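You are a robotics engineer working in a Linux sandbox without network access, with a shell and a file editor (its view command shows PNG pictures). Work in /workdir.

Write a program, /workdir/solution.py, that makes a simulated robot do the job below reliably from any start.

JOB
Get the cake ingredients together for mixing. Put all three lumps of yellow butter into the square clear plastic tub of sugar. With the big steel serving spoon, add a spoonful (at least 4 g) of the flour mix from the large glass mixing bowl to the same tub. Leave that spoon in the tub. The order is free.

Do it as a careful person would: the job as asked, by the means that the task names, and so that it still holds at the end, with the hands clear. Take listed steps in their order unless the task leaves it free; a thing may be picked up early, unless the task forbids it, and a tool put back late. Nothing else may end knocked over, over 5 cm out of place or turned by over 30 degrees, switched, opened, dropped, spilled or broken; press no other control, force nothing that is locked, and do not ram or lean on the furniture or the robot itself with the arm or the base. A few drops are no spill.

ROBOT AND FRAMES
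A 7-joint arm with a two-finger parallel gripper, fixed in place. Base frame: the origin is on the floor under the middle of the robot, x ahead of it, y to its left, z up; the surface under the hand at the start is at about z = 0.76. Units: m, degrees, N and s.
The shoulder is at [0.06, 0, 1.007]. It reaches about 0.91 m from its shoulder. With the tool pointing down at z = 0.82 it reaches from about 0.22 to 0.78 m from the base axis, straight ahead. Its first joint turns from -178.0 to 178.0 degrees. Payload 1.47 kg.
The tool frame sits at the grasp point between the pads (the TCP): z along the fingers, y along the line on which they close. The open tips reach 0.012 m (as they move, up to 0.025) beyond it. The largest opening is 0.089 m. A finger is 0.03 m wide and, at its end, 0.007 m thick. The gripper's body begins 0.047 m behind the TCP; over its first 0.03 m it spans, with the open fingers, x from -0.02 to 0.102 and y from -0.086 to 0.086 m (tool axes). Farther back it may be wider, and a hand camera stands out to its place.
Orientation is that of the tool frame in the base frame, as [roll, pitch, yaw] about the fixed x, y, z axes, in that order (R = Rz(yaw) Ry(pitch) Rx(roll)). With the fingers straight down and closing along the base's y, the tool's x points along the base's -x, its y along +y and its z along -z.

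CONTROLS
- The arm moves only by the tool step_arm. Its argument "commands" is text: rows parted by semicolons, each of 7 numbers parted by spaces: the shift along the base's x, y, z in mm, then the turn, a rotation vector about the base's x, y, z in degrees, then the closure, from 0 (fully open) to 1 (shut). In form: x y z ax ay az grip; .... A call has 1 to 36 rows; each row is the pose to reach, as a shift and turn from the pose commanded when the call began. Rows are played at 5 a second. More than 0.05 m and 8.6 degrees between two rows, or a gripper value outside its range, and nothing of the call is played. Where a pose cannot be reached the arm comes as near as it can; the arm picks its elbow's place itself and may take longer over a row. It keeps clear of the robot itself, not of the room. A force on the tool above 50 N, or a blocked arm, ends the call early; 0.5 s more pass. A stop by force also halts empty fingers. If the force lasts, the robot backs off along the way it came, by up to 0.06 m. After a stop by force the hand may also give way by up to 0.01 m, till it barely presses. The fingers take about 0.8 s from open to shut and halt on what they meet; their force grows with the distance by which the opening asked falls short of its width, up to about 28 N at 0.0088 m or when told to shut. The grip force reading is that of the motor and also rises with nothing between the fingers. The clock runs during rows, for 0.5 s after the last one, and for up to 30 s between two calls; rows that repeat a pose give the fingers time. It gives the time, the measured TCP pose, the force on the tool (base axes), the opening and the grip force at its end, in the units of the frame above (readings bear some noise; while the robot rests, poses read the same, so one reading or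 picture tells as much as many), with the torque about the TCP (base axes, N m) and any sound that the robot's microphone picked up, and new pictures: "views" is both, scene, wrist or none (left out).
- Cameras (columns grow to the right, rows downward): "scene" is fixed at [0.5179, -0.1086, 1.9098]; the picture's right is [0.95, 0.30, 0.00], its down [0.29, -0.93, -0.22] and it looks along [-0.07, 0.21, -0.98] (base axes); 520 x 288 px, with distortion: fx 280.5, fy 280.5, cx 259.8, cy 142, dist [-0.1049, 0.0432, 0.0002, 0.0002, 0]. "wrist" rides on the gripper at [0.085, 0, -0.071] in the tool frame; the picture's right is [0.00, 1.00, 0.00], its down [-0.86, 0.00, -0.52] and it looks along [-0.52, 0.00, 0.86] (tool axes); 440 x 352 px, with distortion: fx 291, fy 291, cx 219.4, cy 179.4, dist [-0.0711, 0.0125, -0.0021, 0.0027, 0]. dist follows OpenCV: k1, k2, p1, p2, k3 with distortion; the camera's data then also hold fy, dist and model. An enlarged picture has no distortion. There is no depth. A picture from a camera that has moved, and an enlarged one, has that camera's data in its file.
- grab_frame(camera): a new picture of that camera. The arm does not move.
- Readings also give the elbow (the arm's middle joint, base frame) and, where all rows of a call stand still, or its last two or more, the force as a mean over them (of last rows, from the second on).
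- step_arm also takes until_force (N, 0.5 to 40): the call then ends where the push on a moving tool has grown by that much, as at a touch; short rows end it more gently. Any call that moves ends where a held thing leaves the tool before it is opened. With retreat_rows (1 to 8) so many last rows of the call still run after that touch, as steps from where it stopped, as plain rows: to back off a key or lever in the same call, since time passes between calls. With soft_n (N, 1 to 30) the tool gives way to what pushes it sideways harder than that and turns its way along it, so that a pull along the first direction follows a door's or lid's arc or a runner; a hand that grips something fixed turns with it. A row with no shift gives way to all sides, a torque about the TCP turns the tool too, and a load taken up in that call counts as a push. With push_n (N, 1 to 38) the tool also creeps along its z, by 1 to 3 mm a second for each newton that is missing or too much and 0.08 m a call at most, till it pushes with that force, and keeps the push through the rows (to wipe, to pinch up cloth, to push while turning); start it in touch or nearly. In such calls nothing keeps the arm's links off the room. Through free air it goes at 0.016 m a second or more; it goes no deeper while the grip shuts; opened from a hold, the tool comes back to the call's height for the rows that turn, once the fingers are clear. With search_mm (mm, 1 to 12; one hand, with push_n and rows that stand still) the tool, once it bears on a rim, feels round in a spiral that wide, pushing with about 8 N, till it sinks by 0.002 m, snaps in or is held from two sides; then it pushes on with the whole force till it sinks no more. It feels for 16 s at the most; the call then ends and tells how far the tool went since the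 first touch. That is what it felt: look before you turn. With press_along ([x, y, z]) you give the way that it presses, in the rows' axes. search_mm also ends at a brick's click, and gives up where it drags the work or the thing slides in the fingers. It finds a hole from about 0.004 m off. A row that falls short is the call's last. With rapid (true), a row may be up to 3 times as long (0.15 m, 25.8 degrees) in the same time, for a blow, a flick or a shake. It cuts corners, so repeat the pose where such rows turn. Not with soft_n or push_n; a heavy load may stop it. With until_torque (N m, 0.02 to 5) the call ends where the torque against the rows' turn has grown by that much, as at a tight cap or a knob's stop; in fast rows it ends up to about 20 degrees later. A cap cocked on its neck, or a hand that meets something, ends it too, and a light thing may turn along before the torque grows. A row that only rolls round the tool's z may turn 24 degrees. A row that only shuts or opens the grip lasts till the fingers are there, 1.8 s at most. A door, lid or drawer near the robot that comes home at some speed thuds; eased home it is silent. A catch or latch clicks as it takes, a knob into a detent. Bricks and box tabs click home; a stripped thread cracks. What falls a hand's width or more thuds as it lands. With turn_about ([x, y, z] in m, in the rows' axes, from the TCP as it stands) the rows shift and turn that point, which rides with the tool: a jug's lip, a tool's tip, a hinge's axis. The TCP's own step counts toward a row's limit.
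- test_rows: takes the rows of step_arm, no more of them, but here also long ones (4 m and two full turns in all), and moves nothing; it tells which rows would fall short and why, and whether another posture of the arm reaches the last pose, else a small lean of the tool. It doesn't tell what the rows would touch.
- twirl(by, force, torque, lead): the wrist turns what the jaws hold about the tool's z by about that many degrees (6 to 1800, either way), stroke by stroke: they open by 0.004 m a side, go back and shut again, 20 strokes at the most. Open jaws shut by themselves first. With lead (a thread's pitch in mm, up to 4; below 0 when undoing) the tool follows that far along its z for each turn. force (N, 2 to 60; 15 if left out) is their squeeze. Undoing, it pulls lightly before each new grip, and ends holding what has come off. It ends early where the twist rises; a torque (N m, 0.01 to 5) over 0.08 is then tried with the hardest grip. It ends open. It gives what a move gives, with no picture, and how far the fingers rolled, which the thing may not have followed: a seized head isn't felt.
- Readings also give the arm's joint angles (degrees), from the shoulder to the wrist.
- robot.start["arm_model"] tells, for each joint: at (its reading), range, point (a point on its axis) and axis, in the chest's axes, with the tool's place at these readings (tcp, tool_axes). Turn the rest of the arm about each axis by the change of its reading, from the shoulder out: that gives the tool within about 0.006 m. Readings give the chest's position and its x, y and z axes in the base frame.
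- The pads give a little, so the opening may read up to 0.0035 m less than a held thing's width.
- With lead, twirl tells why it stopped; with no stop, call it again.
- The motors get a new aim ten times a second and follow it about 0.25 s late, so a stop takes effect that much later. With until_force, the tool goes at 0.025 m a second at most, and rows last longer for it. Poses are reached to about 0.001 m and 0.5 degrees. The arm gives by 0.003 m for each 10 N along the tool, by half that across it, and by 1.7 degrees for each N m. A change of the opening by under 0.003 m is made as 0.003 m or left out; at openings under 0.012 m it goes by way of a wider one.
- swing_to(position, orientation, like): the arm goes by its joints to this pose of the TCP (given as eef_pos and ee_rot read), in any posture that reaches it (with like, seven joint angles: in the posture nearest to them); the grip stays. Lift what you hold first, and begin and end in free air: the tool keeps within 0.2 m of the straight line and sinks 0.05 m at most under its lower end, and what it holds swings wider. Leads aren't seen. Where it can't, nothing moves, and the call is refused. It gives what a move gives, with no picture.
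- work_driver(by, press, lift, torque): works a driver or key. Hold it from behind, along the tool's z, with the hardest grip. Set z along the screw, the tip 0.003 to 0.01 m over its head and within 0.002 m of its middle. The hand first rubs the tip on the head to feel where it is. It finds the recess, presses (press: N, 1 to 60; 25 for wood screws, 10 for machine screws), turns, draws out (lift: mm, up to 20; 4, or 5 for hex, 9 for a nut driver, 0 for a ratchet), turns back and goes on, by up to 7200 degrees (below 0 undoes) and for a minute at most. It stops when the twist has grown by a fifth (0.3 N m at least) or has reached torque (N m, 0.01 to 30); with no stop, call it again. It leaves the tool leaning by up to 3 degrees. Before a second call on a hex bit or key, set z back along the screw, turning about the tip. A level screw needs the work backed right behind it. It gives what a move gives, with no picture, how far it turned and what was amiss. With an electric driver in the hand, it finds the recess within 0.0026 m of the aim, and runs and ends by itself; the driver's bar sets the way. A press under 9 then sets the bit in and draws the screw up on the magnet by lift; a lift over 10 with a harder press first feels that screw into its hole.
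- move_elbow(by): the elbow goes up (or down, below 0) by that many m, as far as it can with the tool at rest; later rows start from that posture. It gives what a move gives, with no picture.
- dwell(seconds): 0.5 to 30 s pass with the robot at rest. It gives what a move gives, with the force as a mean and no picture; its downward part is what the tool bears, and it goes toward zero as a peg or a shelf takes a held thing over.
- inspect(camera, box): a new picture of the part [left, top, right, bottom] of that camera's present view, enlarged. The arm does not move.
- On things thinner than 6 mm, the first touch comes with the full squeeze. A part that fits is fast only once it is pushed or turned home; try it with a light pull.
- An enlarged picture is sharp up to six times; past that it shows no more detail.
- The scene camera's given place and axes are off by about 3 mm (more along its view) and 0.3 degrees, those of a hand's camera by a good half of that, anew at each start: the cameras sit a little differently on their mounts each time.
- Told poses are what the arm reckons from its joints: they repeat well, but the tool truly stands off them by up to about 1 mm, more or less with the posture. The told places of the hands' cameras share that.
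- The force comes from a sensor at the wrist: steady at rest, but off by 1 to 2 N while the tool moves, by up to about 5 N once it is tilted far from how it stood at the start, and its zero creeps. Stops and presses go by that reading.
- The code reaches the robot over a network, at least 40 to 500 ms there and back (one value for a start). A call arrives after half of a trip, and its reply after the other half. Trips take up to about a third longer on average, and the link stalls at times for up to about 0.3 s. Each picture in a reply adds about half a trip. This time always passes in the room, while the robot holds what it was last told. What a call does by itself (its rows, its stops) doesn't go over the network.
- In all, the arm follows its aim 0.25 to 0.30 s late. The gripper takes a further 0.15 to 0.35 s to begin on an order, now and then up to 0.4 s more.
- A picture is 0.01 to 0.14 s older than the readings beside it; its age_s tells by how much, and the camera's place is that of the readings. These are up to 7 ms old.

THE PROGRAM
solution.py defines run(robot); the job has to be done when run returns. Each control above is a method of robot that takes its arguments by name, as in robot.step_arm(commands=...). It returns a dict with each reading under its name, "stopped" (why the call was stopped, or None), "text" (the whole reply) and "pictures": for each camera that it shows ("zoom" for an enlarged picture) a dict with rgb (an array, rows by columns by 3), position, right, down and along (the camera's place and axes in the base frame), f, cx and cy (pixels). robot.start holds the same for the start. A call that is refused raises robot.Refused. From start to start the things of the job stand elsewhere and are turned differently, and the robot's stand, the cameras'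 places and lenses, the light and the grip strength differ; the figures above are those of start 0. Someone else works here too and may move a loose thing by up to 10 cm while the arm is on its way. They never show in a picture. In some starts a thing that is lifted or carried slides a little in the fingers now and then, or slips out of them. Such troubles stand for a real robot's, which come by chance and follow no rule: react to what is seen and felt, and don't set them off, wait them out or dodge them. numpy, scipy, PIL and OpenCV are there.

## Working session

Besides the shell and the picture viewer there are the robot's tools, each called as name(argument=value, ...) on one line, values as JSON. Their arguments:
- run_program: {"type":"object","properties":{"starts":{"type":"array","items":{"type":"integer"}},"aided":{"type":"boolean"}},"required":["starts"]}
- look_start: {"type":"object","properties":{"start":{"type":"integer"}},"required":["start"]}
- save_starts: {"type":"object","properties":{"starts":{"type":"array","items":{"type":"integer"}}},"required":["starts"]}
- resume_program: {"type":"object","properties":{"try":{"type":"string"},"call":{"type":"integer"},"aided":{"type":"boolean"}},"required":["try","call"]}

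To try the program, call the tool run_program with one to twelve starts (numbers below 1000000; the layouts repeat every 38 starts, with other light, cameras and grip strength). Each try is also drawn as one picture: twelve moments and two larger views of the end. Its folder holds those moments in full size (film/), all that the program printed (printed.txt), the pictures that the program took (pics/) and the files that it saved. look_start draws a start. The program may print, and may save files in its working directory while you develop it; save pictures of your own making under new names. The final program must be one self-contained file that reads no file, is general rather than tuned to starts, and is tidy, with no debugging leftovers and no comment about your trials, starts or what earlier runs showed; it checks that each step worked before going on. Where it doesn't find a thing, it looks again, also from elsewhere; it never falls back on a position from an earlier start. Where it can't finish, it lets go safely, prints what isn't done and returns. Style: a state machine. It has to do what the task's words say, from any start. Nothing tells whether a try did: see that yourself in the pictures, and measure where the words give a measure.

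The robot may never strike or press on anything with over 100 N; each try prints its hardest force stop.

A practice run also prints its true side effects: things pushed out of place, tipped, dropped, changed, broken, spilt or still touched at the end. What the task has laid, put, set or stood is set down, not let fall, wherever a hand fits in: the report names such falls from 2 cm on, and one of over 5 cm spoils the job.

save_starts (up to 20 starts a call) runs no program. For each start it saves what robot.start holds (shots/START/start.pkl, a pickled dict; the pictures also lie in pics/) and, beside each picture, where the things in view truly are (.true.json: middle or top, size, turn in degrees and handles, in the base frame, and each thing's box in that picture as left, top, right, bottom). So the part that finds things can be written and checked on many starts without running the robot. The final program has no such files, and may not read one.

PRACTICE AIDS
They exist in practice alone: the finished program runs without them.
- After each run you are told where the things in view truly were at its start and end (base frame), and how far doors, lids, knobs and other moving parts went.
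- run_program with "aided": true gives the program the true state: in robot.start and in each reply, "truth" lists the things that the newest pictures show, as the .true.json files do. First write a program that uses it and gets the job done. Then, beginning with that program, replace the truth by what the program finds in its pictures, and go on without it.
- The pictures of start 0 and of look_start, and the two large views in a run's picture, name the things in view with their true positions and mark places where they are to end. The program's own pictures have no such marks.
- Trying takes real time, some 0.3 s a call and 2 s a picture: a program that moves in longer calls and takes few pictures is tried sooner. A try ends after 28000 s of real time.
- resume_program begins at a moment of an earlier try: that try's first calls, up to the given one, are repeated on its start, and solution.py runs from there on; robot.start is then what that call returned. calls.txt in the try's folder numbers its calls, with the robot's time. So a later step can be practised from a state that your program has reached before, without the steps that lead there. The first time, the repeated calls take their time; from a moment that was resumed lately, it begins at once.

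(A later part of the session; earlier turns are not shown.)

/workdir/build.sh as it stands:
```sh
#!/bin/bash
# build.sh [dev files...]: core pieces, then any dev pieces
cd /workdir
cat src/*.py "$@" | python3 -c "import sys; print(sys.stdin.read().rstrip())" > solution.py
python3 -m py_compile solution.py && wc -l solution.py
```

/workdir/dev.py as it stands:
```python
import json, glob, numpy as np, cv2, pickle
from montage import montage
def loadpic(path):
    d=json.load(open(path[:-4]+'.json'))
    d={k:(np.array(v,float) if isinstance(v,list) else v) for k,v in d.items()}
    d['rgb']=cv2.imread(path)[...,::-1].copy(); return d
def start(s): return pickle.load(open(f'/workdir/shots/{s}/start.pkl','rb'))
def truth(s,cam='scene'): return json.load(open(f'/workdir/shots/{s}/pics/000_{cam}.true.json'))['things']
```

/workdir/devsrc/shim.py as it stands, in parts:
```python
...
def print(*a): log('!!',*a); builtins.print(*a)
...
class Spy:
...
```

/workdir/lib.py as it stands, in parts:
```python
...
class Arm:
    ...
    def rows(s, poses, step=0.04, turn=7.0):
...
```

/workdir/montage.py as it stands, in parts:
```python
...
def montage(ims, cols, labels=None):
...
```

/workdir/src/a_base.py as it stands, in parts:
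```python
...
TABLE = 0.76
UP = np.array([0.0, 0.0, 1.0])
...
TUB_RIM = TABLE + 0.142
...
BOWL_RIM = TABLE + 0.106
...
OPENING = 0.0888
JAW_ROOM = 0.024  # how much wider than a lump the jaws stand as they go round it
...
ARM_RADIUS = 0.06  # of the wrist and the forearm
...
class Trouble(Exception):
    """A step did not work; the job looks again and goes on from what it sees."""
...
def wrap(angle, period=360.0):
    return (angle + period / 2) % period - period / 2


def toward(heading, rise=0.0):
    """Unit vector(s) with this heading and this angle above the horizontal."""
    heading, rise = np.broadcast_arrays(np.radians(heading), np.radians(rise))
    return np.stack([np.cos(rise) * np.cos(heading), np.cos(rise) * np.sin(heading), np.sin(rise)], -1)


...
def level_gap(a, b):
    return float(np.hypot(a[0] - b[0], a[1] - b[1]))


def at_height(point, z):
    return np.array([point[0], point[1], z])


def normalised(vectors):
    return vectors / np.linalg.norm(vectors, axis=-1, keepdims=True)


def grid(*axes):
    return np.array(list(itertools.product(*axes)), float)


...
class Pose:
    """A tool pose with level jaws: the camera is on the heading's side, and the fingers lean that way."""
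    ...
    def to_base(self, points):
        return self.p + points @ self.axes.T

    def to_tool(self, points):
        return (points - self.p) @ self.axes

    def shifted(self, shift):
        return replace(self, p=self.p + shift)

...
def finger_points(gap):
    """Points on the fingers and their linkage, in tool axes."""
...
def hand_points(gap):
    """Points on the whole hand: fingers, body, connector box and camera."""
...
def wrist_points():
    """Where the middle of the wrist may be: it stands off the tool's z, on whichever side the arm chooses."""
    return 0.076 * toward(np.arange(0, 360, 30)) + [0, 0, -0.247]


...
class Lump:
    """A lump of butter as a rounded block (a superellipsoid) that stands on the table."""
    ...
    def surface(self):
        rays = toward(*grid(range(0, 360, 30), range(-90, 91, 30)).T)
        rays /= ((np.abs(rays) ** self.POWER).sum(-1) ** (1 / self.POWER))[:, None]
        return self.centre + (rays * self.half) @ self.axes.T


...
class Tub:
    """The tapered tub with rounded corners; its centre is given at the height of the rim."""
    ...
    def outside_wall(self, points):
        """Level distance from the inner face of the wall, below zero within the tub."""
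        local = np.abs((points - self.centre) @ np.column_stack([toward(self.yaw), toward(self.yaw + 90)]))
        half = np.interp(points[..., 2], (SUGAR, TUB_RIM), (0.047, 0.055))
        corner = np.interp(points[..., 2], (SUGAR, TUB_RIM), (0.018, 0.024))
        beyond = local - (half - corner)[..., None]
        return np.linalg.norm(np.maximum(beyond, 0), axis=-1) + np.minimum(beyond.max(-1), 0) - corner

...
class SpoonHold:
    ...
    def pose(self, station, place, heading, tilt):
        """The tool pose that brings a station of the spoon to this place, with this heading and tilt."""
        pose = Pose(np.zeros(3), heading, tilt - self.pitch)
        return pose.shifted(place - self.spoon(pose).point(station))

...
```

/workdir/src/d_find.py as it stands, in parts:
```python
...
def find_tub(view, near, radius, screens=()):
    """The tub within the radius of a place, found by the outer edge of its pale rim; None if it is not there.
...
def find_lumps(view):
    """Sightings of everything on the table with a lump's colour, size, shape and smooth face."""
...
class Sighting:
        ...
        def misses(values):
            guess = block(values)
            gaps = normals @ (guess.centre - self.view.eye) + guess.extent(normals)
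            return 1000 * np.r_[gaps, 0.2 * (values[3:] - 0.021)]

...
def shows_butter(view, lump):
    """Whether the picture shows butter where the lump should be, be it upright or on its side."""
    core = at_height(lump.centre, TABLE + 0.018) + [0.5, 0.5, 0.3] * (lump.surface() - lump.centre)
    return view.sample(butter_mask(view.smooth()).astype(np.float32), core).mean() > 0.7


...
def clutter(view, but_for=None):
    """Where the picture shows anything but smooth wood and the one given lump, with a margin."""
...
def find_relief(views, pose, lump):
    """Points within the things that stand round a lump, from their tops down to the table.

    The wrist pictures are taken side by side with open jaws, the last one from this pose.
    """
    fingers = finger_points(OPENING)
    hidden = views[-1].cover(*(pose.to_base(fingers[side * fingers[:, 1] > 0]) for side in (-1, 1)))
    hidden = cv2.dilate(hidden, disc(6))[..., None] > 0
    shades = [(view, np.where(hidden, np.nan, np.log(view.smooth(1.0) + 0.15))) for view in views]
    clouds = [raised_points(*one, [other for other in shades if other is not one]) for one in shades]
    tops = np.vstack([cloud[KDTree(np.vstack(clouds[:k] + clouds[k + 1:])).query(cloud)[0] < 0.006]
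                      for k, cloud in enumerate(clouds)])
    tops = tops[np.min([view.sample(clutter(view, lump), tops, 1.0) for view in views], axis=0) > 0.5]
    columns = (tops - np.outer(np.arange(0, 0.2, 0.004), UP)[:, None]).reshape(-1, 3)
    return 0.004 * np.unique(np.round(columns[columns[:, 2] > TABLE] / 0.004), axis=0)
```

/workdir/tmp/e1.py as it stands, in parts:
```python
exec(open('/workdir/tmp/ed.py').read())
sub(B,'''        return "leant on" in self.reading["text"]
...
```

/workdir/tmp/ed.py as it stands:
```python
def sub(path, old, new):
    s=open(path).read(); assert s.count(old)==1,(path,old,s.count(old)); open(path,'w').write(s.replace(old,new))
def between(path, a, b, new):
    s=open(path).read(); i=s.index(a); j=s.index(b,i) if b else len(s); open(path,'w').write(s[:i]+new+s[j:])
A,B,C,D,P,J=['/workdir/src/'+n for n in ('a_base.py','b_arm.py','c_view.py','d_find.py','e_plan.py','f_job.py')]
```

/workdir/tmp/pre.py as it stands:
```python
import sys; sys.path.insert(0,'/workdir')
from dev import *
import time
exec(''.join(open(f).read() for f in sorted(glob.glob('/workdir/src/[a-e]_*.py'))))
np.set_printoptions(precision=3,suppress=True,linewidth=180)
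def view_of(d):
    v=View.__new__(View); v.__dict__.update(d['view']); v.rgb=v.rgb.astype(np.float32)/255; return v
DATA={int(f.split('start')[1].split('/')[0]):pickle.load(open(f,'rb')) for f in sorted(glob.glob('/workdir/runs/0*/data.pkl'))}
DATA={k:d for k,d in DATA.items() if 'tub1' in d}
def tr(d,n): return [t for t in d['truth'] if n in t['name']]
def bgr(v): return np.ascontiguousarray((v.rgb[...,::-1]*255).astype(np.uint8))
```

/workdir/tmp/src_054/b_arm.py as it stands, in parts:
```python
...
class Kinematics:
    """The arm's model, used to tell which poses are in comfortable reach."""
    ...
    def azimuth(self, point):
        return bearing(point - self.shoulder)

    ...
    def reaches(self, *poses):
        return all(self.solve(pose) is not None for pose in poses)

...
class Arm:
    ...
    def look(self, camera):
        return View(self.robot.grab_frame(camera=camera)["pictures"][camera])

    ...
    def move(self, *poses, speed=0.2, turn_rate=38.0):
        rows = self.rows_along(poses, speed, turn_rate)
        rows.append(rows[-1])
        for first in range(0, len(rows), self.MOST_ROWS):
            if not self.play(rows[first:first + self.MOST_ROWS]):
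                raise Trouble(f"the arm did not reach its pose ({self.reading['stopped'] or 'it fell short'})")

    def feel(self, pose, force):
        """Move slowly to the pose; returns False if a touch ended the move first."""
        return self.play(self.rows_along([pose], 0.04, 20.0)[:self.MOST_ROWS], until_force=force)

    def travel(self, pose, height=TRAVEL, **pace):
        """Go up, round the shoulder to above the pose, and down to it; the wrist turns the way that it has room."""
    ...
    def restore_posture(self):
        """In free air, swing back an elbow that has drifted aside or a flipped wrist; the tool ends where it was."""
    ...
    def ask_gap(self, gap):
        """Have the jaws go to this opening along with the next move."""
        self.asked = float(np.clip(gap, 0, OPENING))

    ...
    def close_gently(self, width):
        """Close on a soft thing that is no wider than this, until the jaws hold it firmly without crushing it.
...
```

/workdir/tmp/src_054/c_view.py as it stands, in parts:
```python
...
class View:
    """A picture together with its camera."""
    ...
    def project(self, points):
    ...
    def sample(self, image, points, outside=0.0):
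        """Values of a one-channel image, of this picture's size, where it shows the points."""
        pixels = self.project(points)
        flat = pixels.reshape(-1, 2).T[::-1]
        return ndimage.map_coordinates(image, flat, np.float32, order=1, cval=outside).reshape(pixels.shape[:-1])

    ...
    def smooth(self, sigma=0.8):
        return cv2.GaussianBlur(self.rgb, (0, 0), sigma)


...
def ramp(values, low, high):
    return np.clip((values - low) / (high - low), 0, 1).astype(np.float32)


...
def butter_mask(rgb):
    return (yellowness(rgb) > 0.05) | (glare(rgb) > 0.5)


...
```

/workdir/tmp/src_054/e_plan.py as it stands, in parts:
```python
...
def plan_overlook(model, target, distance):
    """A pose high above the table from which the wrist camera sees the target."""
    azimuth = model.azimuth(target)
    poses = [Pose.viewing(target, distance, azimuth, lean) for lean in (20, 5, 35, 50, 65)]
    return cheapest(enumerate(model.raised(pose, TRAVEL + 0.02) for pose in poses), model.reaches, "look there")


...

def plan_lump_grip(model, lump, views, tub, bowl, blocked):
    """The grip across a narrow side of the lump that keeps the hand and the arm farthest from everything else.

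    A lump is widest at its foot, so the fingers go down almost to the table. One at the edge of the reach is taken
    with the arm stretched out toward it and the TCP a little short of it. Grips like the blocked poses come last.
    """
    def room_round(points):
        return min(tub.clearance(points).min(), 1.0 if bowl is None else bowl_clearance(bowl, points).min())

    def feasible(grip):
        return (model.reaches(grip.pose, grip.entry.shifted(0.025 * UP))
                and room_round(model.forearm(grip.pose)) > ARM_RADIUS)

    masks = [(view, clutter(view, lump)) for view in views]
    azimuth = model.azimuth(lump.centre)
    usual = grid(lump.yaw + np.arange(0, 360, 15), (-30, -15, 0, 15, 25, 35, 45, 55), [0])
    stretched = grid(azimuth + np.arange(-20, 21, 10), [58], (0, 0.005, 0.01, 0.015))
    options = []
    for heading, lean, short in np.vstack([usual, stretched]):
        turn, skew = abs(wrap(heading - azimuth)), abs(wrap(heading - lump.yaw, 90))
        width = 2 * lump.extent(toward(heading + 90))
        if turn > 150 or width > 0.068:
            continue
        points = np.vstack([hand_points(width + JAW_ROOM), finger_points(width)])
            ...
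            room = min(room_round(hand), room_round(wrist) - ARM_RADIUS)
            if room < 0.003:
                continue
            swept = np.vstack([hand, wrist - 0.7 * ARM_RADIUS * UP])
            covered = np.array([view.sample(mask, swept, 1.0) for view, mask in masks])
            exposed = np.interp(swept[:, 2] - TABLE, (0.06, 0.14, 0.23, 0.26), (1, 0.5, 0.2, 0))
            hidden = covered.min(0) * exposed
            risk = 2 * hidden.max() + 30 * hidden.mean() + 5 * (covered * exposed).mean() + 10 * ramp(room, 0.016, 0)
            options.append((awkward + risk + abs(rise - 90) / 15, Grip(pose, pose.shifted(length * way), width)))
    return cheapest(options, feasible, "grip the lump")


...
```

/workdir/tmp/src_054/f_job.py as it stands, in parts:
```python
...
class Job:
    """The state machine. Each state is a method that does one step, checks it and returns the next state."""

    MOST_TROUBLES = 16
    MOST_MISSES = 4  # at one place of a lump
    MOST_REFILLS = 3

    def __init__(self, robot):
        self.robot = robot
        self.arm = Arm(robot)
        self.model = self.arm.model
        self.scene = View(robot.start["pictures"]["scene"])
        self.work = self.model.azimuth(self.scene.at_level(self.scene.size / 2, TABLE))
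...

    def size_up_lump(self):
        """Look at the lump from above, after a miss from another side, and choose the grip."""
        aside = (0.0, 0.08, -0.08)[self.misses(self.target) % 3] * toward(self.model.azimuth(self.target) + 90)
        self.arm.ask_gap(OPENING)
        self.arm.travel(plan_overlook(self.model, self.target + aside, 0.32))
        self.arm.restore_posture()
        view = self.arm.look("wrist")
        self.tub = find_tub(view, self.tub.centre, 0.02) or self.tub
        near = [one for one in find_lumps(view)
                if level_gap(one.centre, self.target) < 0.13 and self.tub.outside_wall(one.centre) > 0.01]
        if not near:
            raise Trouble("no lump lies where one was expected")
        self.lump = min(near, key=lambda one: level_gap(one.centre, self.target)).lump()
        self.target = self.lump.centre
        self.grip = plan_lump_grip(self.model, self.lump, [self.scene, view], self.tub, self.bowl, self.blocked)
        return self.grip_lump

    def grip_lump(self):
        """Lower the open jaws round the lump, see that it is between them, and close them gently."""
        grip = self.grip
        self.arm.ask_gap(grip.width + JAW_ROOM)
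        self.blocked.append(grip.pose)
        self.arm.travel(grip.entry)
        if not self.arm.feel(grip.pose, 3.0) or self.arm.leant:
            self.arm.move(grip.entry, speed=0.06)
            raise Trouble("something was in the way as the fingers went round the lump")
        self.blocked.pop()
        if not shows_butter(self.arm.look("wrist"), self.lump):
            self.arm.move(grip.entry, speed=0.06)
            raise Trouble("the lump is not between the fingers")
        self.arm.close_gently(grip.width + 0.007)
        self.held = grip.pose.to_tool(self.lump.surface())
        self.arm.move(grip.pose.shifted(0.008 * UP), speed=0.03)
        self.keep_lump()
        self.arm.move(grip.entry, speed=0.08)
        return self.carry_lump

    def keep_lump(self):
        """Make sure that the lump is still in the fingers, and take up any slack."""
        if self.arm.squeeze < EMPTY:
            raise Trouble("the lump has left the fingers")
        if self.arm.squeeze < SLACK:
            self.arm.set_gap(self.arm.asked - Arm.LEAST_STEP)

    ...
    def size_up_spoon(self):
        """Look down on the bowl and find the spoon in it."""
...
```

```bash
cd /workdir && python3 - <<'E'
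exec(open('tmp/ed.py').read())
sub(P,"def plan_lump_grip(model, lump, views, tub, bowl, blocked):","def plan_lump_grip(model, lump, views, relief, tub, bowl, blocked):")
sub(P,"""    def feasible(grip):
        return (model.reaches(grip.pose, grip.entry""","""    def crowding(points, radius):
        return ramp(others.query(points, distance_upper_bound=radius + 0.02)[0].min() - radius, 0.016, 0.002)

    def feasible(grip):
        return (model.reaches(grip.pose, grip.entry""")
sub(P,"""    masks = [(view, clutter(view, lump)) for view in views]
""","""    masks = [(view, clutter(view, lump)) for view in views]
    others = KDTree(relief[tub.outside_wall(relief) > 0.025])
""")
sub(P,"""            options.append((awkward + risk + abs(rise - 90) / 15,""","""            risk += 12 * crowding(hand, 0.0) + 6 * crowding(wrist, ARM_RADIUS)
            options.append((awkward + risk + abs(rise - 90) / 15,""")
E
cat > tmp/t_rel2.py <<'E'
exec(open('/workdir/tmp/pre.py').read())
import os
from scipy.spatial import ConvexHull
ST={int(f.split('start')[1].split('/')[0]):(f,pickle.load(open(f,'rb'))) for f in sorted(glob.glob('/workdir/runs/055*/stereo.pkl'))}
rng=np.random.default_rng(0)
def dense(gap):
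    b=[finger_points(gap),grid(np.linspace(-0.021,0.021,6),np.linspace(-0.052,0.052,14),[-0.045]),grid(np.linspace(-0.027,0.027,7),np.linspace(-0.052,0.052,14),(-0.06,-0.075,-0.1)),
       grid(np.linspace(0.03,0.074,7),np.linspace(-0.015,0.015,4),[-0.074]),grid([0.1],(-0.015,0,0.015),[-0.06]),grid([0.087],(-0.015,0,0.015),[-0.067]),grid([0.114],(-0.015,0,0.015),(-0.085,-0.1)),grid(np.linspace(-0.057,-0.035,4),np.linspace(-0.022,0.022,5),(-0.078,-0.1,-0.118))]
    return np.vstack(b)
def millclear(g,mill):
    pts=np.vstack([p.to_base(dense(g.width+JAW_ROOM)) for p in (Pose(q,g.pose.heading,g.pose.lean) for q in np.linspace(g.pose.p,g.entry.p,12))])
    lv=np.linalg.norm((pts-mill)[:,:2],axis=1)-0.0135; up=pts[:,2]-TABLE-0.135
    return np.where((lv<0)&(up<0),np.maximum(lv,up),np.hypot(np.maximum(lv,0),np.maximum(up,0))).min()
res=[]
for s,(f,its) in list(ST.items())[int(sys.argv[1])::2]:
  T=truth(s%38); tt=[t for t in T if 'plastic tub' in t['name']][0]; tub=Tub(at_height(tt['centre'],TUB_RIM),tt['yaw'])
  bowl=at_height([t for t in T if 'glass mixing' in t['name']][0]['centre'],BOWL_RIM)
  K=Kinematics(start(s%38)); scene=View(loadpic(os.path.dirname(f)+'/pics/000_scene.png'))
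  for k,it in enumerate(its[:2]):
    views=[View(p) for p in it['views']]
    for n in range(3):
      c=it['target']+np.r_[rng.uniform(-0.025,0.025,2),0]
      if level_gap(c,it['mill'])<0.04 or tub.outside_wall(c)<0.04: continue
      lump=Lump(c,rng.uniform(0,180),[(0.021,0.019,0.024),(0.0275,0.0185,0.029)][n%2]); lump.centre[2]=TABLE+lump.half[2]
      R=find_relief(views,Pose(*it['poses'][-1]),lump); out=[]
      for rel in (R[:0],R):
        t=time.time()
        try:
          g=plan_lump_grip(K,lump,[scene,views[-1]],rel,tub,bowl,[])
          out.append('clear %6.3f turn %4.0f lean %3.0f w %.3f skew %2.0f %.1fs'%(millclear(g,it['mill']),wrap(g.pose.heading-K.azimuth(c)),g.pose.lean,g.width,abs(wrap(g.pose.heading-lump.yaw,90)),time.time()-t))
        except Trouble: out.append('none')
      print(s,k,'r %.2f d %.3f'%(level_gap(c,K.shoulder),level_gap(c,it['mill'])),' | '.join(out),flush=True)
E
(python3 tmp/t_rel2.py 0 > tmp/o0.txt & python3 tmp/t_rel2.py 1 > tmp/o1.txt; wait); cat tmp/o0.txt tmp/o1.txt
```

```text
153 0 r 0.67 d 0.058 none | none
153 0 r 0.65 d 0.079 none | none
153 0 r 0.67 d 0.050 none | none
153 1 r 0.76 d 0.086 clear  0.011 turn  -30 lean  25 w 0.038 skew  0 1.9s | clear  0.027 turn  -60 lean  25 w 0.043 skew 30 2.7s
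153 1 r 0.73 d 0.048 clear -0.003 turn  -77 lean  25 w 0.037 skew  0 1.9s | clear -0.003 turn  -77 lean  25 w 0.037 skew  0 2.6s
153 1 r 0.72 d 0.100 clear  0.030 turn  -25 lean  15 w 0.042 skew  0 2.1s | clear  0.030 turn  -25 lean  15 w 0.042 skew  0 2.5s
174 0 r 0.61 d 0.069 clear  0.003 turn   83 lean  15 w 0.042 skew  0 1.9s | clear  0.016 turn   53 lean  15 w 0.044 skew 30 2.7s
174 0 r 0.60 d 0.075 clear  0.015 turn  -77 lean  55 w 0.037 skew  0 2.8s | clear  0.015 turn  -77 lean  55 w 0.037 skew  0 3.1s
174 0 r 0.62 d 0.056 clear -0.002 turn  -12 lean  25 w 0.038 skew  0 1.9s | clear -0.002 turn  -12 lean  25 w 0.038 skew  0 2.9s
174 1 r 0.69 d 0.080 clear  0.026 turn   98 lean -15 w 0.038 skew  0 2.5s | clear  0.026 turn   98 lean -15 w 0.038 skew  0 2.6s
174 1 r 0.67 d 0.068 clear  0.043 turn   96 lean -30 w 0.055 skew  0 2.0s | clear  0.043 turn   96 lean -30 w 0.055 skew  0 2.4s
174 1 r 0.68 d 0.074 clear  0.020 turn  -53 lean  15 w 0.042 skew  0 2.3s | clear  0.020 turn  -53 lean  15 w 0.042 skew  0 2.4s
187 0 r 0.56 d 0.056 clear -0.010 turn  -22 lean  15 w 0.038 skew  0 2.0s | clear -0.010 turn  -22 lean  15 w 0.038 skew  0 2.2s
187 0 r 0.55 d 0.064 clear  0.006 turn   49 lean   0 w 0.037 skew  0 2.1s | clear  0.006 turn   49 lean   0 w 0.037 skew  0 2.6s
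187 0 r 0.56 d 0.058 clear -0.002 turn  -27 lean   0 w 0.042 skew  0 2.5s | clear  0.009 turn   63 lean  15 w 0.038 skew  0 3.3s
187 1 r 0.62 d 0.057 clear -0.005 turn  -22 lean  25 w 0.044 skew 30 2.5s | clear  0.008 turn   98 lean -15 w 0.038 skew  0 4.8s
187 1 r 0.59 d 0.100 clear  0.009 turn  -57 lean   0 w 0.037 skew  0 3.6s | clear  0.026 turn  123 lean   0 w 0.037 skew  0 4.9s
187 1 r 0.60 d 0.099 clear  0.024 turn   -8 lean  15 w 0.038 skew  0 1.7s | clear  0.020 turn  -53 lean   0 w 0.044 skew 45 2.6s
192 0 r 0.65 d 0.073 clear  0.019 turn  -33 lean  15 w 0.042 skew  0 1.6s | clear  0.019 turn  -33 lean  15 w 0.042 skew  0 1.9s
192 0 r 0.67 d 0.052 clear -0.002 turn  -14 lean  15 w 0.037 skew  0 2.0s | clear -0.002 turn  -14 lean  15 w 0.037 skew  0 3.8s
192 0 r 0.65 d 0.069 clear -0.012 turn   -8 lean  15 w 0.038 skew  0 3.3s | clear  0.015 turn   52 lean  15 w 0.044 skew 30 3.9s
192 1 r 0.73 d 0.065 clear  0.011 turn  -59 lean  25 w 0.043 skew 30 3.5s | clear  0.012 turn  106 lean -15 w 0.040 skew 15 3.8s
192 1 r 0.73 d 0.103 clear  0.017 turn   33 lean  15 w 0.037 skew  0 1.8s | clear  0.037 turn  -57 lean  15 w 0.055 skew  0 2.7s
192 1 r 0.72 d 0.091 clear  0.035 turn  -45 lean  15 w 0.038 skew  0 1.9s | clear  0.035 turn  -45 lean  15 w 0.038 skew  0 3.3s
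200 0 r 0.76 d 0.058 clear  0.006 turn  -32 lean  35 w 0.042 skew  0 2.4s | clear  0.006 turn  -32 lean  35 w 0.042 skew  0 2.8s
200 0 r 0.76 d 0.060 clear  0.006 turn  -32 lean  35 w 0.037 skew  0 1.8s | clear  0.006 turn  -32 lean  35 w 0.037 skew  0 3.0s
200 1 r 0.84 d 0.072 clear  0.012 turn  -29 lean  45 w 0.042 skew  0 3.9s | clear  0.012 turn  -29 lean  45 w 0.042 skew  0 6.8s
200 1 r 0.83 d 0.068 clear  0.001 turn  -22 lean  35 w 0.054 skew 30 5.0s | clear  0.001 turn  -22 lean  35 w 0.054 skew 30 5.2s
200 1 r 0.85 d 0.094 clear  0.009 turn  -15 lean  45 w 0.038 skew  0 2.0s | clear  0.029 turn  -30 lean  45 w 0.040 skew 15 3.3s
166 0 r 0.71 d 0.058 clear -0.003 turn  -15 lean  25 w 0.038 skew  0 2.6s | clear -0.003 turn  -15 lean  15 w 0.038 skew  0 3.1s
166 0 r 0.70 d 0.079 clear  0.017 turn  -41 lean  35 w 0.037 skew  0 2.7s | clear  0.017 turn  -41 lean  35 w 0.037 skew  0 2.3s
166 0 r 0.72 d 0.050 clear -0.003 turn  -16 lean  25 w 0.042 skew  0 1.9s | clear -0.003 turn  -16 lean  25 w 0.042 skew  0 2.3s
166 1 r 0.80 d 0.086 clear  0.011 turn  -28 lean  25 w 0.038 skew  0 2.1s | clear  0.026 turn  -28 lean  55 w 0.038 skew  0 2.8s
166 1 r 0.78 d 0.048 clear -0.012 turn   45 lean  25 w 0.054 skew 30 2.9s | clear -0.012 turn   45 lean  25 w 0.054 skew 30 3.3s
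166 1 r 0.77 d 0.100 clear  0.038 turn  -23 lean  25 w 0.042 skew  0 3.7s | clear  0.038 turn  -23 lean  25 w 0.042 skew  0 3.9s
183 0 r 0.79 d 0.067 clear  0.011 turn   17 lean  25 w 0.042 skew  0 3.6s | clear  0.009 turn  -13 lean  35 w 0.044 skew 30 4.0s
183 0 r 0.80 d 0.062 clear  0.020 turn  -52 lean  45 w 0.055 skew  0 3.4s | clear  0.023 turn  -37 lean  45 w 0.055 skew 15 4.3s
183 0 r 0.79 d 0.062 clear -0.004 turn   13 lean  25 w 0.042 skew  0 2.2s | clear  0.022 turn  -17 lean  45 w 0.044 skew 30 4.1s
183 1 r 0.88 d 0.060 clear -0.001 turn  -20 lean  58 w 0.044 skew 33 9.4s | clear -0.001 turn  -20 lean  58 w 0.044 skew 33 10.8s
183 1 r 0.86 d 0.065 clear  0.001 turn  -11 lean  55 w 0.051 skew 45 9.5s | clear  0.001 turn  -11 lean  55 w 0.051 skew 45 8.1s
183 1 r 0.87 d 0.067 clear  0.009 turn  -20 lean  58 w 0.038 skew  5 3.7s | clear  0.009 turn  -20 lean  58 w 0.038 skew  5 6.4s
189 0 r 0.72 d 0.077 clear  0.005 turn   52 lean   0 w 0.038 skew  0 3.4s | clear  0.005 turn   52 lean   0 w 0.038 skew  0 4.1s
189 0 r 0.73 d 0.065 clear  0.008 turn  -57 lean  15 w 0.037 skew  0 2.2s | clear  0.008 turn  -57 lean  15 w 0.037 skew  0 3.5s
189 0 r 0.75 d 0.049 clear  0.002 turn  -45 lean  15 w 0.038 skew  0 3.3s | clear  0.002 turn   30 lean  15 w 0.043 skew 15 4.4s
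189 1 r 0.82 d 0.091 clear -0.000 turn   -9 lean  35 w 0.038 skew  0 3.7s | clear  0.029 turn  -39 lean  45 w 0.043 skew 30 5.8s
189 1 r 0.78 d 0.068 clear -0.012 turn   22 lean  25 w 0.037 skew  0 3.5s | clear  0.014 turn  -38 lean  25 w 0.054 skew 30 4.8s
189 1 r 0.78 d 0.075 clear  0.009 turn   -5 lean  15 w 0.043 skew 15 3.7s | clear  0.019 turn  -35 lean  25 w 0.043 skew 15 4.7s
194 0 r 0.67 d 0.073 clear  0.016 turn  -37 lean   0 w 0.042 skew  0 3.0s | clear  0.019 turn  -37 lean  15 w 0.042 skew  0 2.4s
194 0 r 0.69 d 0.052 clear -0.002 turn  -18 lean   0 w 0.037 skew  0 3.4s | clear -0.002 turn  -18 lean  15 w 0.037 skew  0 4.3s
194 0 r 0.68 d 0.069 clear -0.004 turn  -11 lean  25 w 0.038 skew  0 3.5s | clear  0.015 turn -146 lean -15 w 0.044 skew 45 4.2s
194 1 r 0.75 d 0.065 clear  0.003 turn  -32 lean  15 w 0.044 skew 30 2.9s | clear  0.011 turn  -62 lean  25 w 0.043 skew 30 2.8s
194 1 r 0.76 d 0.103 clear  0.017 turn   30 lean  15 w 0.037 skew  0 1.8s | clear  0.017 turn   30 lean  15 w 0.037 skew  0 2.6s
194 1 r 0.74 d 0.091 clear  0.004 turn   42 lean  15 w 0.042 skew  0 1.8s | clear  0.020 turn  -18 lean  15 w 0.043 skew 30 2.4s
204 0 r 0.72 d 0.058 clear -0.004 turn  -25 lean  25 w 0.042 skew  0 3.5s | clear  0.006 turn  -25 lean  35 w 0.042 skew  0 4.3s
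204 0 r 0.71 d 0.060 clear -0.004 turn  -25 lean  25 w 0.037 skew  0 1.8s | clear  0.006 turn  -25 lean  35 w 0.037 skew  0 2.8s
204 1 r 0.78 d 0.072 clear  0.007 turn  -23 lean  25 w 0.042 skew  0 1.9s | clear  0.011 turn  -53 lean  45 w 0.044 skew 30 3.1s
204 1 r 0.78 d 0.068 clear  0.001 turn  -16 lean  35 w 0.054 skew 30 2.6s | clear  0.001 turn  -16 lean  35 w 0.054 skew 30 4.3s
204 1 r 0.79 d 0.094 clear  0.002 turn   -9 lean  25 w 0.038 skew  0 1.7s | clear  0.032 turn  -39 lean  35 w 0.043 skew 30 2.3s
```

```bash
cd /workdir && cat > tmp/t_rel3.py <<'E'
exec(open('/workdir/tmp/t_rel2.py').read().split('res=[]')[0])
CAP=[]
_cheapest=cheapest
def cheapest(options,feasible,what):
    options=list(options); CAP[:]=[options,feasible]; return _cheapest(options,feasible,what)
out=[]
for s,(f,its) in list(ST.items())[int(sys.argv[1])::2]:
  T=truth(s%38); tt=[t for t in T if 'plastic tub' in t['name']][0]; tub=Tub(at_height(tt['centre'],TUB_RIM),tt['yaw'])
  bowl=at_height([t for t in T if 'glass mixing' in t['name']][0]['centre'],BOWL_RIM)
  K=Kinematics(start(s%38)); scene=View(loadpic(os.path.dirname(f)+'/pics/000_scene.png'))
  for k,it in enumerate(its[:2]):
    views=[View(p) for p in it['views']]
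    for n in range(3):
      c=it['target']+np.r_[rng.uniform(-0.025,0.025,2),0]
      if level_gap(c,it['mill'])<0.04 or tub.outside_wall(c)<0.04: continue
      lump=Lump(c,rng.uniform(0,180),[(0.021,0.019,0.024),(0.0275,0.0185,0.029)][n%2]); lump.centre[2]=TABLE+lump.half[2]
      R=find_relief(views,Pose(*it['poses'][-1]),lump)
      try: plan_lump_grip(K,lump,[scene,views[-1]],R[:0],tub,bowl,[])
      except Trouble: pass
      tree=KDTree(R[tub.outside_wall(R)>0.025]); rows=[]; memo={}
      for cost,g in CAP[0]:
        pts=np.vstack([hand_points(g.width+JAW_ROOM),finger_points(g.width)]); way=normalised(g.entry.p-g.pose.p); path=np.outer(np.arange(0,0.15,0.02),way)[:,None]
        hand,wrist=((g.pose.to_base(p)+path).reshape(-1,3) for p in (pts,wrist_points()))
        rows.append((cost,tree.query(hand,distance_upper_bound=0.03)[0].min(),tree.query(wrist,distance_upper_bound=0.09)[0].min()-ARM_RADIUS,millclear(g,it['mill']),wrap(g.pose.heading-K.azimuth(c)),g.pose.lean,g.width,abs(wrap(g.pose.heading-lump.yaw,90)),CAP[1](g)))
      out.append((s,k,level_gap(c,K.shoulder),level_gap(c,it['mill']),float(tub.outside_wall(c)),np.array(rows).reshape(-1,9)))
pickle.dump(out,open(f'tmp/rel3_{sys.argv[1]}.pkl','wb'))
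E
(timeout 570 python3 tmp/t_rel3.py 0 & timeout 570 python3 tmp/t_rel3.py 1; wait); ls tmp/rel3*
```

```text
tmp/rel3_0.pkl
```

```bash
cd /workdir && cat > tmp/t_rel4.py <<'E'
import pickle,glob,numpy as np
np.set_printoptions(precision=3,suppress=True,linewidth=200)
ramp=lambda v,a,b:np.clip((v-a)/(b-a),0,1)
for f in sorted(glob.glob('tmp/rel3_*.pkl')):
  for s,k,r,d,w,rows in pickle.load(open(f,'rb')):
    rows=rows[rows[:,8]>0]
    if not len(rows): print(s,k,'r %.2f d %.3f wall %.3f none'%(r,d,w)); continue
    cost,h,wr,true=rows[:,:4].T; h=np.minimum(h,1); wr=np.minimum(wr,1)
    txt=''
    for c in (cost,cost+12*ramp(h,0.016,0.002)+6*ramp(wr,0.016,0.002),cost+30*ramp(h,0.014,0.0)**2+10*ramp(wr,0.01,-0.02),cost-1000*true):
        o=rows[np.argmin(c)]; txt+=' | c%5.1f h%5.3f w%6.3f T%6.3f t%4.0f l%3.0f sk%2.0f'%(o[0],min(o[1],.03),min(o[2],.03),o[3],o[4],o[5],o[7])
    print(s,k,'%.2f %.3f %.3f'%(r,d,w)+txt)
E
python3 tmp/t_rel4.py
```

```text
153 0 r 0.67 d 0.058 wall 0.060 none
153 0 r 0.65 d 0.079 wall 0.041 none
153 0 r 0.67 d 0.050 wall 0.064 none
153 1 0.76 0.086 0.155 | c  3.5 h0.005 w 0.030 T 0.011 t -30 l 25 sk 0 | c  6.0 h0.020 w 0.030 T 0.027 t -60 l 25 sk30 | c  3.6 h0.011 w 0.030 T 0.017 t -30 l 35 sk 0 | c  6.0 h0.020 w 0.030 T 0.027 t -60 l 25 sk30
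153 1 0.73 0.048 0.125 | c  3.9 h0.002 w 0.030 T-0.003 t -77 l 25 sk 0 | c  3.9 h0.002 w 0.030 T-0.003 t -77 l 25 sk 0 | c  4.4 h0.002 w 0.030 T 0.011 t 103 l-30 sk 0 | c  4.4 h0.002 w 0.030 T 0.011 t 103 l-30 sk 0
153 1 0.72 0.100 0.134 | c  1.7 h0.025 w 0.030 T 0.030 t -25 l 15 sk 0 | c  1.7 h0.025 w 0.030 T 0.030 t -25 l 15 sk 0 | c  1.7 h0.025 w 0.030 T 0.030 t -25 l 15 sk 0 | c  6.9 h0.030 w 0.030 T 0.053 t 110 l-30 sk45
174 0 0.61 0.069 0.117 | c  3.7 h0.003 w 0.030 T 0.003 t  83 l 15 sk 0 | c  7.2 h0.017 w 0.030 T 0.016 t  53 l 15 sk30 | c  5.3 h0.013 w 0.030 T 0.016 t -37 l 15 sk30 | c 14.9 h0.014 w 0.030 T 0.037 t -20 l 58 sk13
174 0 0.60 0.075 0.123 | c  1.6 h0.011 w 0.030 T 0.015 t -77 l 55 sk 0 | c  1.6 h0.011 w 0.030 T 0.015 t -77 l 55 sk 0 | c  1.6 h0.011 w 0.030 T 0.015 t -77 l 55 sk 0 | c 12.5 h0.017 w 0.030 T 0.045 t -17 l 55 sk30
174 0 0.62 0.056 0.126 | c  5.5 h0.006 w 0.030 T-0.002 t -12 l 25 sk 0 | c  5.5 h0.006 w 0.030 T-0.002 t -12 l 25 sk 0 | c  5.5 h0.006 w 0.030 T-0.002 t -12 l 25 sk 0 | c 15.8 h0.008 w 0.030 T 0.020 t -20 l 58 sk 8
174 1 0.69 0.080 0.236 | c  1.9 h0.028 w 0.030 T 0.026 t  98 l-15 sk 0 | c  1.9 h0.028 w 0.030 T 0.026 t  98 l-15 sk 0 | c  1.9 h0.028 w 0.030 T 0.026 t  98 l-15 sk 0 | c  3.2 h0.016 w 0.030 T 0.036 t  98 l-30 sk 0
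174 1 0.67 0.068 0.215 | c  2.8 h0.030 w 0.030 T 0.043 t  96 l-30 sk 0 | c  2.8 h0.030 w 0.030 T 0.043 t  96 l-30 sk 0 | c  2.8 h0.030 w 0.030 T 0.043 t  96 l-30 sk 0 | c  4.5 h0.028 w 0.030 T 0.045 t -84 l 55 sk 0
174 1 0.68 0.074 0.222 | c  1.9 h0.019 w 0.030 T 0.020 t -53 l 15 sk 0 | c  1.9 h0.019 w 0.030 T 0.020 t -53 l 15 sk 0 | c  1.9 h0.019 w 0.030 T 0.020 t -53 l 15 sk 0 | c  5.6 h0.005 w 0.030 T 0.048 t  82 l-30 sk45
187 0 0.56 0.056 0.114 | c  2.9 h0.013 w 0.030 T-0.010 t -22 l 15 sk 0 | c  2.9 h0.013 w 0.030 T-0.010 t -22 l 15 sk 0 | c  2.9 h0.013 w 0.030 T-0.010 t -22 l 15 sk 0 | c  9.5 h0.014 w 0.030 T 0.015 t 143 l-30 sk15
187 0 0.55 0.064 0.103 | c  2.6 h0.010 w 0.030 T 0.006 t  49 l  0 sk 0 | c  2.6 h0.010 w 0.030 T 0.006 t  49 l  0 sk 0 | c  2.6 h0.010 w 0.030 T 0.006 t  49 l  0 sk 0 | c  7.9 h0.015 w 0.030 T 0.013 t  49 l 15 sk 0
187 0 0.56 0.058 0.111 | c  3.3 h0.006 w 0.030 T-0.002 t -27 l  0 sk 0 | c  4.1 h0.012 w 0.030 T 0.009 t  63 l 15 sk 0 | c  4.1 h0.012 w 0.030 T 0.009 t  63 l 15 sk 0 | c  4.1 h0.012 w 0.030 T 0.009 t  63 l 15 sk 0
187 1 0.62 0.057 0.179 | c  4.6 h0.001 w 0.030 T-0.005 t -22 l 25 sk30 | c  5.5 h0.009 w 0.030 T 0.008 t  98 l-15 sk 0 | c  5.5 h0.009 w 0.030 T 0.008 t  98 l-15 sk 0 | c  8.7 h0.001 w 0.007 T 0.033 t  83 l-30 sk15
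187 1 0.59 0.100 0.165 | c  3.1 h0.007 w 0.030 T 0.009 t -57 l  0 sk 0 | c  3.7 h0.008 w 0.030 T 0.026 t 123 l  0 sk 0 | c  3.7 h0.008 w 0.030 T 0.026 t 123 l  0 sk 0 | c 11.4 h0.001 w 0.030 T 0.067 t  93 l-30 sk30
187 1 0.60 0.099 0.172 | c  3.5 h0.001 w 0.030 T 0.024 t  -8 l 15 sk 0 | c  5.2 h0.010 w 0.030 T 0.020 t -53 l  0 sk45 | c  5.2 h0.010 w 0.030 T 0.020 t -53 l  0 sk45 | c  5.9 h0.001 w 0.030 T 0.071 t  97 l-30 sk15
192 0 0.65 0.073 0.116 | c  2.2 h0.019 w 0.030 T 0.019 t -33 l 15 sk 0 | c  2.2 h0.019 w 0.030 T 0.019 t -33 l 15 sk 0 | c  2.2 h0.019 w 0.030 T 0.019 t -33 l 15 sk 0 | c  2.2 h0.019 w 0.030 T 0.019 t -33 l 15 sk 0
192 0 0.67 0.052 0.138 | c  2.2 h0.005 w 0.030 T-0.002 t -14 l 15 sk 0 | c  2.2 h0.005 w 0.030 T-0.002 t -14 l 15 sk 0 | c  2.2 h0.005 w 0.030 T-0.002 t -14 l 15 sk 0 | c 14.7 h0.002 w 0.030 T 0.027 t-149 l-30 sk45
192 0 0.65 0.069 0.120 | c  2.5 h0.008 w 0.030 T-0.012 t  -8 l 15 sk 0 | c  5.4 h0.017 w 0.030 T 0.015 t  52 l 15 sk30 | c  4.6 h0.012 w 0.030 T 0.017 t -38 l 15 sk30 | c  4.6 h0.012 w 0.030 T 0.017 t -38 l 15 sk30
192 1 0.73 0.065 0.205 | c  4.1 h0.009 w 0.030 T 0.011 t -59 l 25 sk30 | c  4.8 h0.016 w 0.030 T 0.012 t 106 l-15 sk15 | c  4.7 h0.015 w 0.030 T 0.007 t -74 l 35 sk15 | c  5.2 h0.016 w 0.030 T 0.025 t 106 l-30 sk15
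192 1 0.73 0.103 0.217 | c  1.1 h0.014 w 0.030 T 0.017 t  33 l 15 sk 0 | c  2.1 h0.030 w 0.030 T 0.037 t -57 l 15 sk 0 | c  1.1 h0.014 w 0.030 T 0.017 t  33 l 15 sk 0 | c  4.5 h0.029 w 0.030 T 0.058 t 108 l-30 sk15
192 1 0.72 0.091 0.202 | c  0.9 h0.030 w 0.030 T 0.035 t -45 l 15 sk 0 | c  0.9 h0.030 w 0.030 T 0.035 t -45 l 15 sk 0 | c  0.9 h0.030 w 0.030 T 0.035 t -45 l 15 sk 0 | c  5.4 h0.020 w 0.030 T 0.054 t 105 l-30 sk30
200 0 0.76 0.058 0.252 | c  2.7 h0.021 w 0.030 T 0.006 t -32 l 35 sk 0 | c  2.7 h0.021 w 0.030 T 0.006 t -32 l 35 sk 0 | c  2.7 h0.021 w 0.030 T 0.006 t -32 l 35 sk 0 | c  4.3 h0.024 w 0.030 T 0.034 t 148 l-30 sk 0
200 0 0.76 0.060 0.239 | c  3.8 h0.012 w 0.030 T 0.006 t -32 l 35 sk 0 | c  3.8 h0.012 w 0.030 T 0.006 t -32 l 35 sk 0 | c  3.8 h0.012 w 0.030 T 0.006 t -32 l 35 sk 0 | c  5.4 h0.013 w 0.030 T 0.027 t 148 l-30 sk 0
200 1 0.84 0.072 0.330 | c  3.9 h0.001 w 0.030 T 0.012 t -29 l 45 sk 0 | c  3.9 h0.001 w 0.030 T 0.012 t -29 l 45 sk 0 | c  4.4 h0.002 w 0.030 T 0.012 t -29 l 55 sk 0 | c  3.9 h0.001 w 0.030 T 0.012 t -29 l 45 sk 0
200 1 0.83 0.068 0.327 | c  7.2 h0.001 w 0.030 T 0.001 t -22 l 35 sk30 | c  7.2 h0.001 w 0.030 T 0.001 t -22 l 35 sk30 | c  7.2 h0.001 w 0.030 T 0.001 t -22 l 35 sk30 | c  7.6 h0.000 w 0.030 T 0.002 t -22 l 45 sk30
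200 1 0.85 0.094 0.345 | c  3.5 h0.004 w 0.030 T 0.009 t -15 l 45 sk 0 | c  5.9 h0.013 w 0.030 T 0.029 t -30 l 45 sk15 | c  5.9 h0.013 w 0.030 T 0.029 t -30 l 45 sk15 | c  6.4 h0.013 w 0.030 T 0.033 t -30 l 55 sk15
```

```bash
cd /workdir && cat > tmp/t_rel5.py <<'E'
exec(open('/workdir/tmp/pre.py').read())
ST={int(f.split('start')[1].split('/')[0]):pickle.load(open(f,'rb')) for f in sorted(glob.glob('/workdir/runs/055*/stereo.pkl'))}
ims=[];lab=[]
for s,its in ST.items():
  for k,it in enumerate(its[:2]):
    views=[View(p) for p in it['views']]
    R=find_relief(views,Pose(*it['poses'][-1]),Lump(it['target']))
    L=R-it['mill']; L[:,2]=R[:,2]-TABLE; m=np.abs(L[:,:2]).max(1)<0.04; L=L[m]
    H=np.zeros((21,21)); c=np.clip(np.round(L[:,:2]/0.004).astype(int)+10,0,20); np.maximum.at(H,(c[:,1],c[:,0]),L[:,2])
    col=cv2.applyColorMap(np.clip((H-0.06)/0.09*255,0,255).astype(np.uint8),cv2.COLORMAP_TURBO); col[H==0]=128
    col=cv2.resize(col,None,fx=8,fy=8,interpolation=cv2.INTER_NEAREST); cv2.circle(col,(84,84),27,(255,255,255),1)
    v=views[-1]; p=v.project(at_height(it['mill'],TABLE+0.11)).astype(int); crop=cv2.getRectSubPix(bgr(v),(84,84),(float(p[0]),float(p[1])))
    ims+= [col,cv2.resize(crop,(168,168))]; lab+=['%d %.3f'%(s,H.max()),'']
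cv2.imwrite('tmp/m.png',montage(ims,8,lab))
E
python3 tmp/t_rel5.py
```

```text
(no output)
```

View /workdir/tmp/m.png

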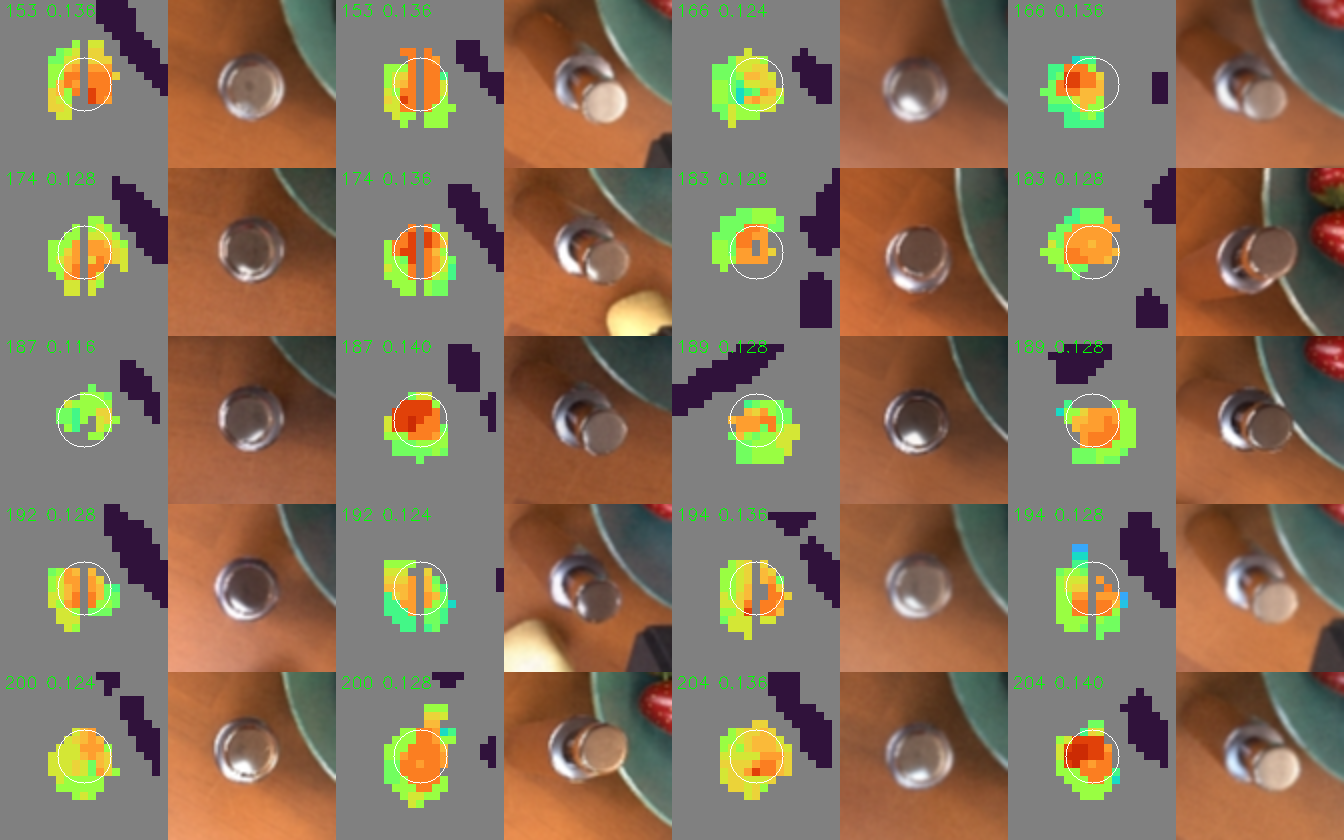

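```bash
cd /workdir && python3 - <<'E'
exec(open('tmp/ed.py').read())
sub(D,'''    """Points within the things that stand round a lump, from their tops down to the table.
''','''    """Points within the things that stand round a lump, from a little above their tops down to the table.
''')
sub(D,"""    columns = (tops - np.outer(np.arange(0, 0.2, 0.004), UP)[:, None]).reshape(-1, 3)
    return 0.004 * np.unique(np.round(columns[columns[:, 2] > TABLE] / 0.004), axis=0)
""","""    columns = tops + np.linspace(-1, 0.1, 40)[:, None, None] * np.outer(tops[:, 2] - TABLE, UP)
    return 0.004 * np.unique(np.round(columns.reshape(-1, 3) / 0.004), axis=0)
""")
sub(P,"""    def crowding(points, radius):
        return ramp(others.query(points, distance_upper_bound=radius + 0.02)[0].min() - radius, 0.016, 0.002)
""","""    def crowding(points, radius):
        return ramp(others.query(points, distance_upper_bound=radius)[0].min(), radius, 0) ** 2
""")
sub(P,"risk += 12 * crowding(hand, 0.0) + 6 * crowding(wrist, ARM_RADIUS)","risk += 30 * crowding(hand, 0.014) + 60 * crowding(wrist, ARM_RADIUS + 0.01)")
between(J,"    def size_up_lump(self):","    def keep_lump(self):",'''    def size_up_lump(self):
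        """Look at the lump and at what stands round it, after a miss from another side, and choose the grip."""
        azimuth = self.model.azimuth(self.target)
        aside = (0.0, 0.08, -0.08)[self.misses(self.target) % 3] * toward(azimuth + 90)
        above = plan_overlook(self.model, self.target + aside, 0.32)
        self.arm.ask_gap(OPENING)
        self.arm.travel(above.shifted(0.035 * toward(azimuth + 190)))
        self.arm.restore_posture()
        views = [self.arm.look("wrist")]
        for pose in (above.shifted(0.035 * toward(azimuth + 100)), above):
            self.arm.move(pose)
            views.append(self.arm.look("wrist"))
        self.tub = find_tub(views[-1], self.tub.centre, 0.02) or self.tub
        near = [one for one in find_lumps(views[-1])
                if level_gap(one.centre, self.target) < 0.13 and self.tub.outside_wall(one.centre) > 0.01]
        if not near:
            raise Trouble("no lump lies where one was expected")
        self.lump = min(near, key=lambda one: level_gap(one.centre, self.target)).lump()
        self.target = self.lump.centre
        self.grip = plan_lump_grip(self.model, self.lump, [self.scene, views[-1]], find_relief(views, above, self.lump),
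                                   self.tub, self.bowl, self.blocked)
        return self.grip_lump

    def grip_lump(self):
        """Lower the open jaws round the lump, seeing that it is still there, and close them gently."""
        grip = self.grip
        self.arm.ask_gap(grip.width + JAW_ROOM)
        self.blocked.append(grip.pose)
        self.arm.travel(grip.entry)
        there = shows_butter(self.arm.look("wrist"), self.lump)
        if there and (not self.arm.feel(grip.pose, 3.0) or self.arm.leant):
            self.arm.move(grip.entry, speed=0.06)
            raise Trouble("something was in the way as the fingers went round the lump")
        self.blocked.pop()
        if not (there and shows_butter(self.arm.look("wrist"), self.lump)):
            self.arm.move(grip.entry, speed=0.06)
            raise Trouble("the lump is no longer where it was seen")
        self.arm.close_gently(grip.width + 0.007)
        self.held = grip.pose.to_tool(self.lump.surface())
        self.arm.move(grip.pose.shifted(0.008 * UP), speed=0.03)
        self.keep_lump()
        self.arm.move(grip.entry, speed=0.08)
        return self.carry_lump

''')
sub(D,'''    """Whether the picture shows butter where the lump should be, be it upright or on its side."""''','''    """Whether the picture, as far as it reaches, shows butter where the lump should be, upright or on its side."""''')
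sub(D,"return view.sample(butter_mask(view.smooth()).astype(np.float32), core).mean() > 0.7","return view.sample(butter_mask(view.smooth()).astype(np.float32), core, 1.0).mean() > 0.7")
sub(J,"MOST_MISSES = 4 ","MOST_MISSES = 6 ")
E
./build.sh devsrc/shim.py; awk 'length>120' src/*.py
```

```text
1691 solution.py
```

```bash
cd /workdir && cat devsrc/resume_check.py devsrc/spoon_only.py; sed -n 104,112p runs/054_start200/calls.txt
```

```text
def run(robot):
    log(sorted(robot.start.keys()))
    robot.start.setdefault('pictures',{})
    robot.start['pictures']=dict(robot.start['pictures'] or {},scene=robot.grab_frame(camera='scene')['pictures']['scene'])
    spy=Spy(robot); job=spy.job=Job(spy)
    job.arm.asked=0.03
    job.tub=Tub(np.array([0.595,0.137,0.902]),-14.0); job.lumps_in=3; job.flour_in=True; job.spoon_left=True
    job.spoon=Spoon(np.array([0.625,0.154,0.87]),30.0,46.0)
    job.survey=job.check
    job.run()

def SETUP(job): job.lumps_in=3
104 231.1 s dwell
105 232.5 s step_arm
106 234.8 s step_arm
107 242.0 s step_arm
108 243.8 s swing_to
109 244.0 s grab_frame
110 245.4 s inspect
111 246.5 s inspect
112 246.9 s inspect
```

```bash
cd /workdir && cat > devsrc/resume_lump.py <<'E'

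def run(robot):
    robot.start['pictures']=dict(robot.start.get('pictures') or {},scene=robot.grab_frame(camera='scene')['pictures']['scene'])
    spy=Spy(robot); job=spy.job=Job(spy)
    job.lumps_in=2
    job.size_up_spoon=lambda:None
    job.size_up_spoon.__name__='size_up_spoon'
    job.run()
E
./build.sh devsrc/shim.py devsrc/resume_lump.py
```

```text
1699 solution.py
```

resume_program(try="runs/054_start200", call=108)

```text
start 200: the program ran to its end; ended at 344 s after 49 calls; force stops 0; side effects: none; picture: runs/056_start200/film.png
truly, at the start (base frame, m): butter piece middle [0.529, 0.471, 0.784], turned 84.0 degrees; clear plastic tub middle [0.492, 0.192, 0.831], turned -125.0 degrees; butter piece middle [0.691, 0.305, 0.789], turned 103.0 degrees; butter piece middle [0.712, 0.499, 0.782], turned -33.0 degrees; steel serving spoon middle [0.752, -0.01, 0.833], turned -173.0 degrees; large glass mixing bowl middle [0.704, -0.017, 0.813], turned -90.0 degrees
truly, at the end (base frame, m): butter piece middle [0.5, 0.162, 0.8], turned 76.0 degrees; clear plastic tub middle [0.492, 0.192, 0.831], turned -125.0 degrees; butter piece middle [0.469, 0.185, 0.827], turned 109.0 degrees; butter piece middle [0.476, 0.197, 0.789], turned -76.0 degrees; steel serving spoon middle [0.752, -0.01, 0.833], turned -173.0 degrees; large glass mixing bowl middle [0.704, -0.017, 0.813], turned -90.0 degrees
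truly, parts that move: salt mill plunger slides from 0 (shut) to 16 (open) mm: -0 at the start, -0 to 2.7 on the way, -0 at the end
Not done. Not known to be in the tub: a spoonful of flour, the spoon.
```

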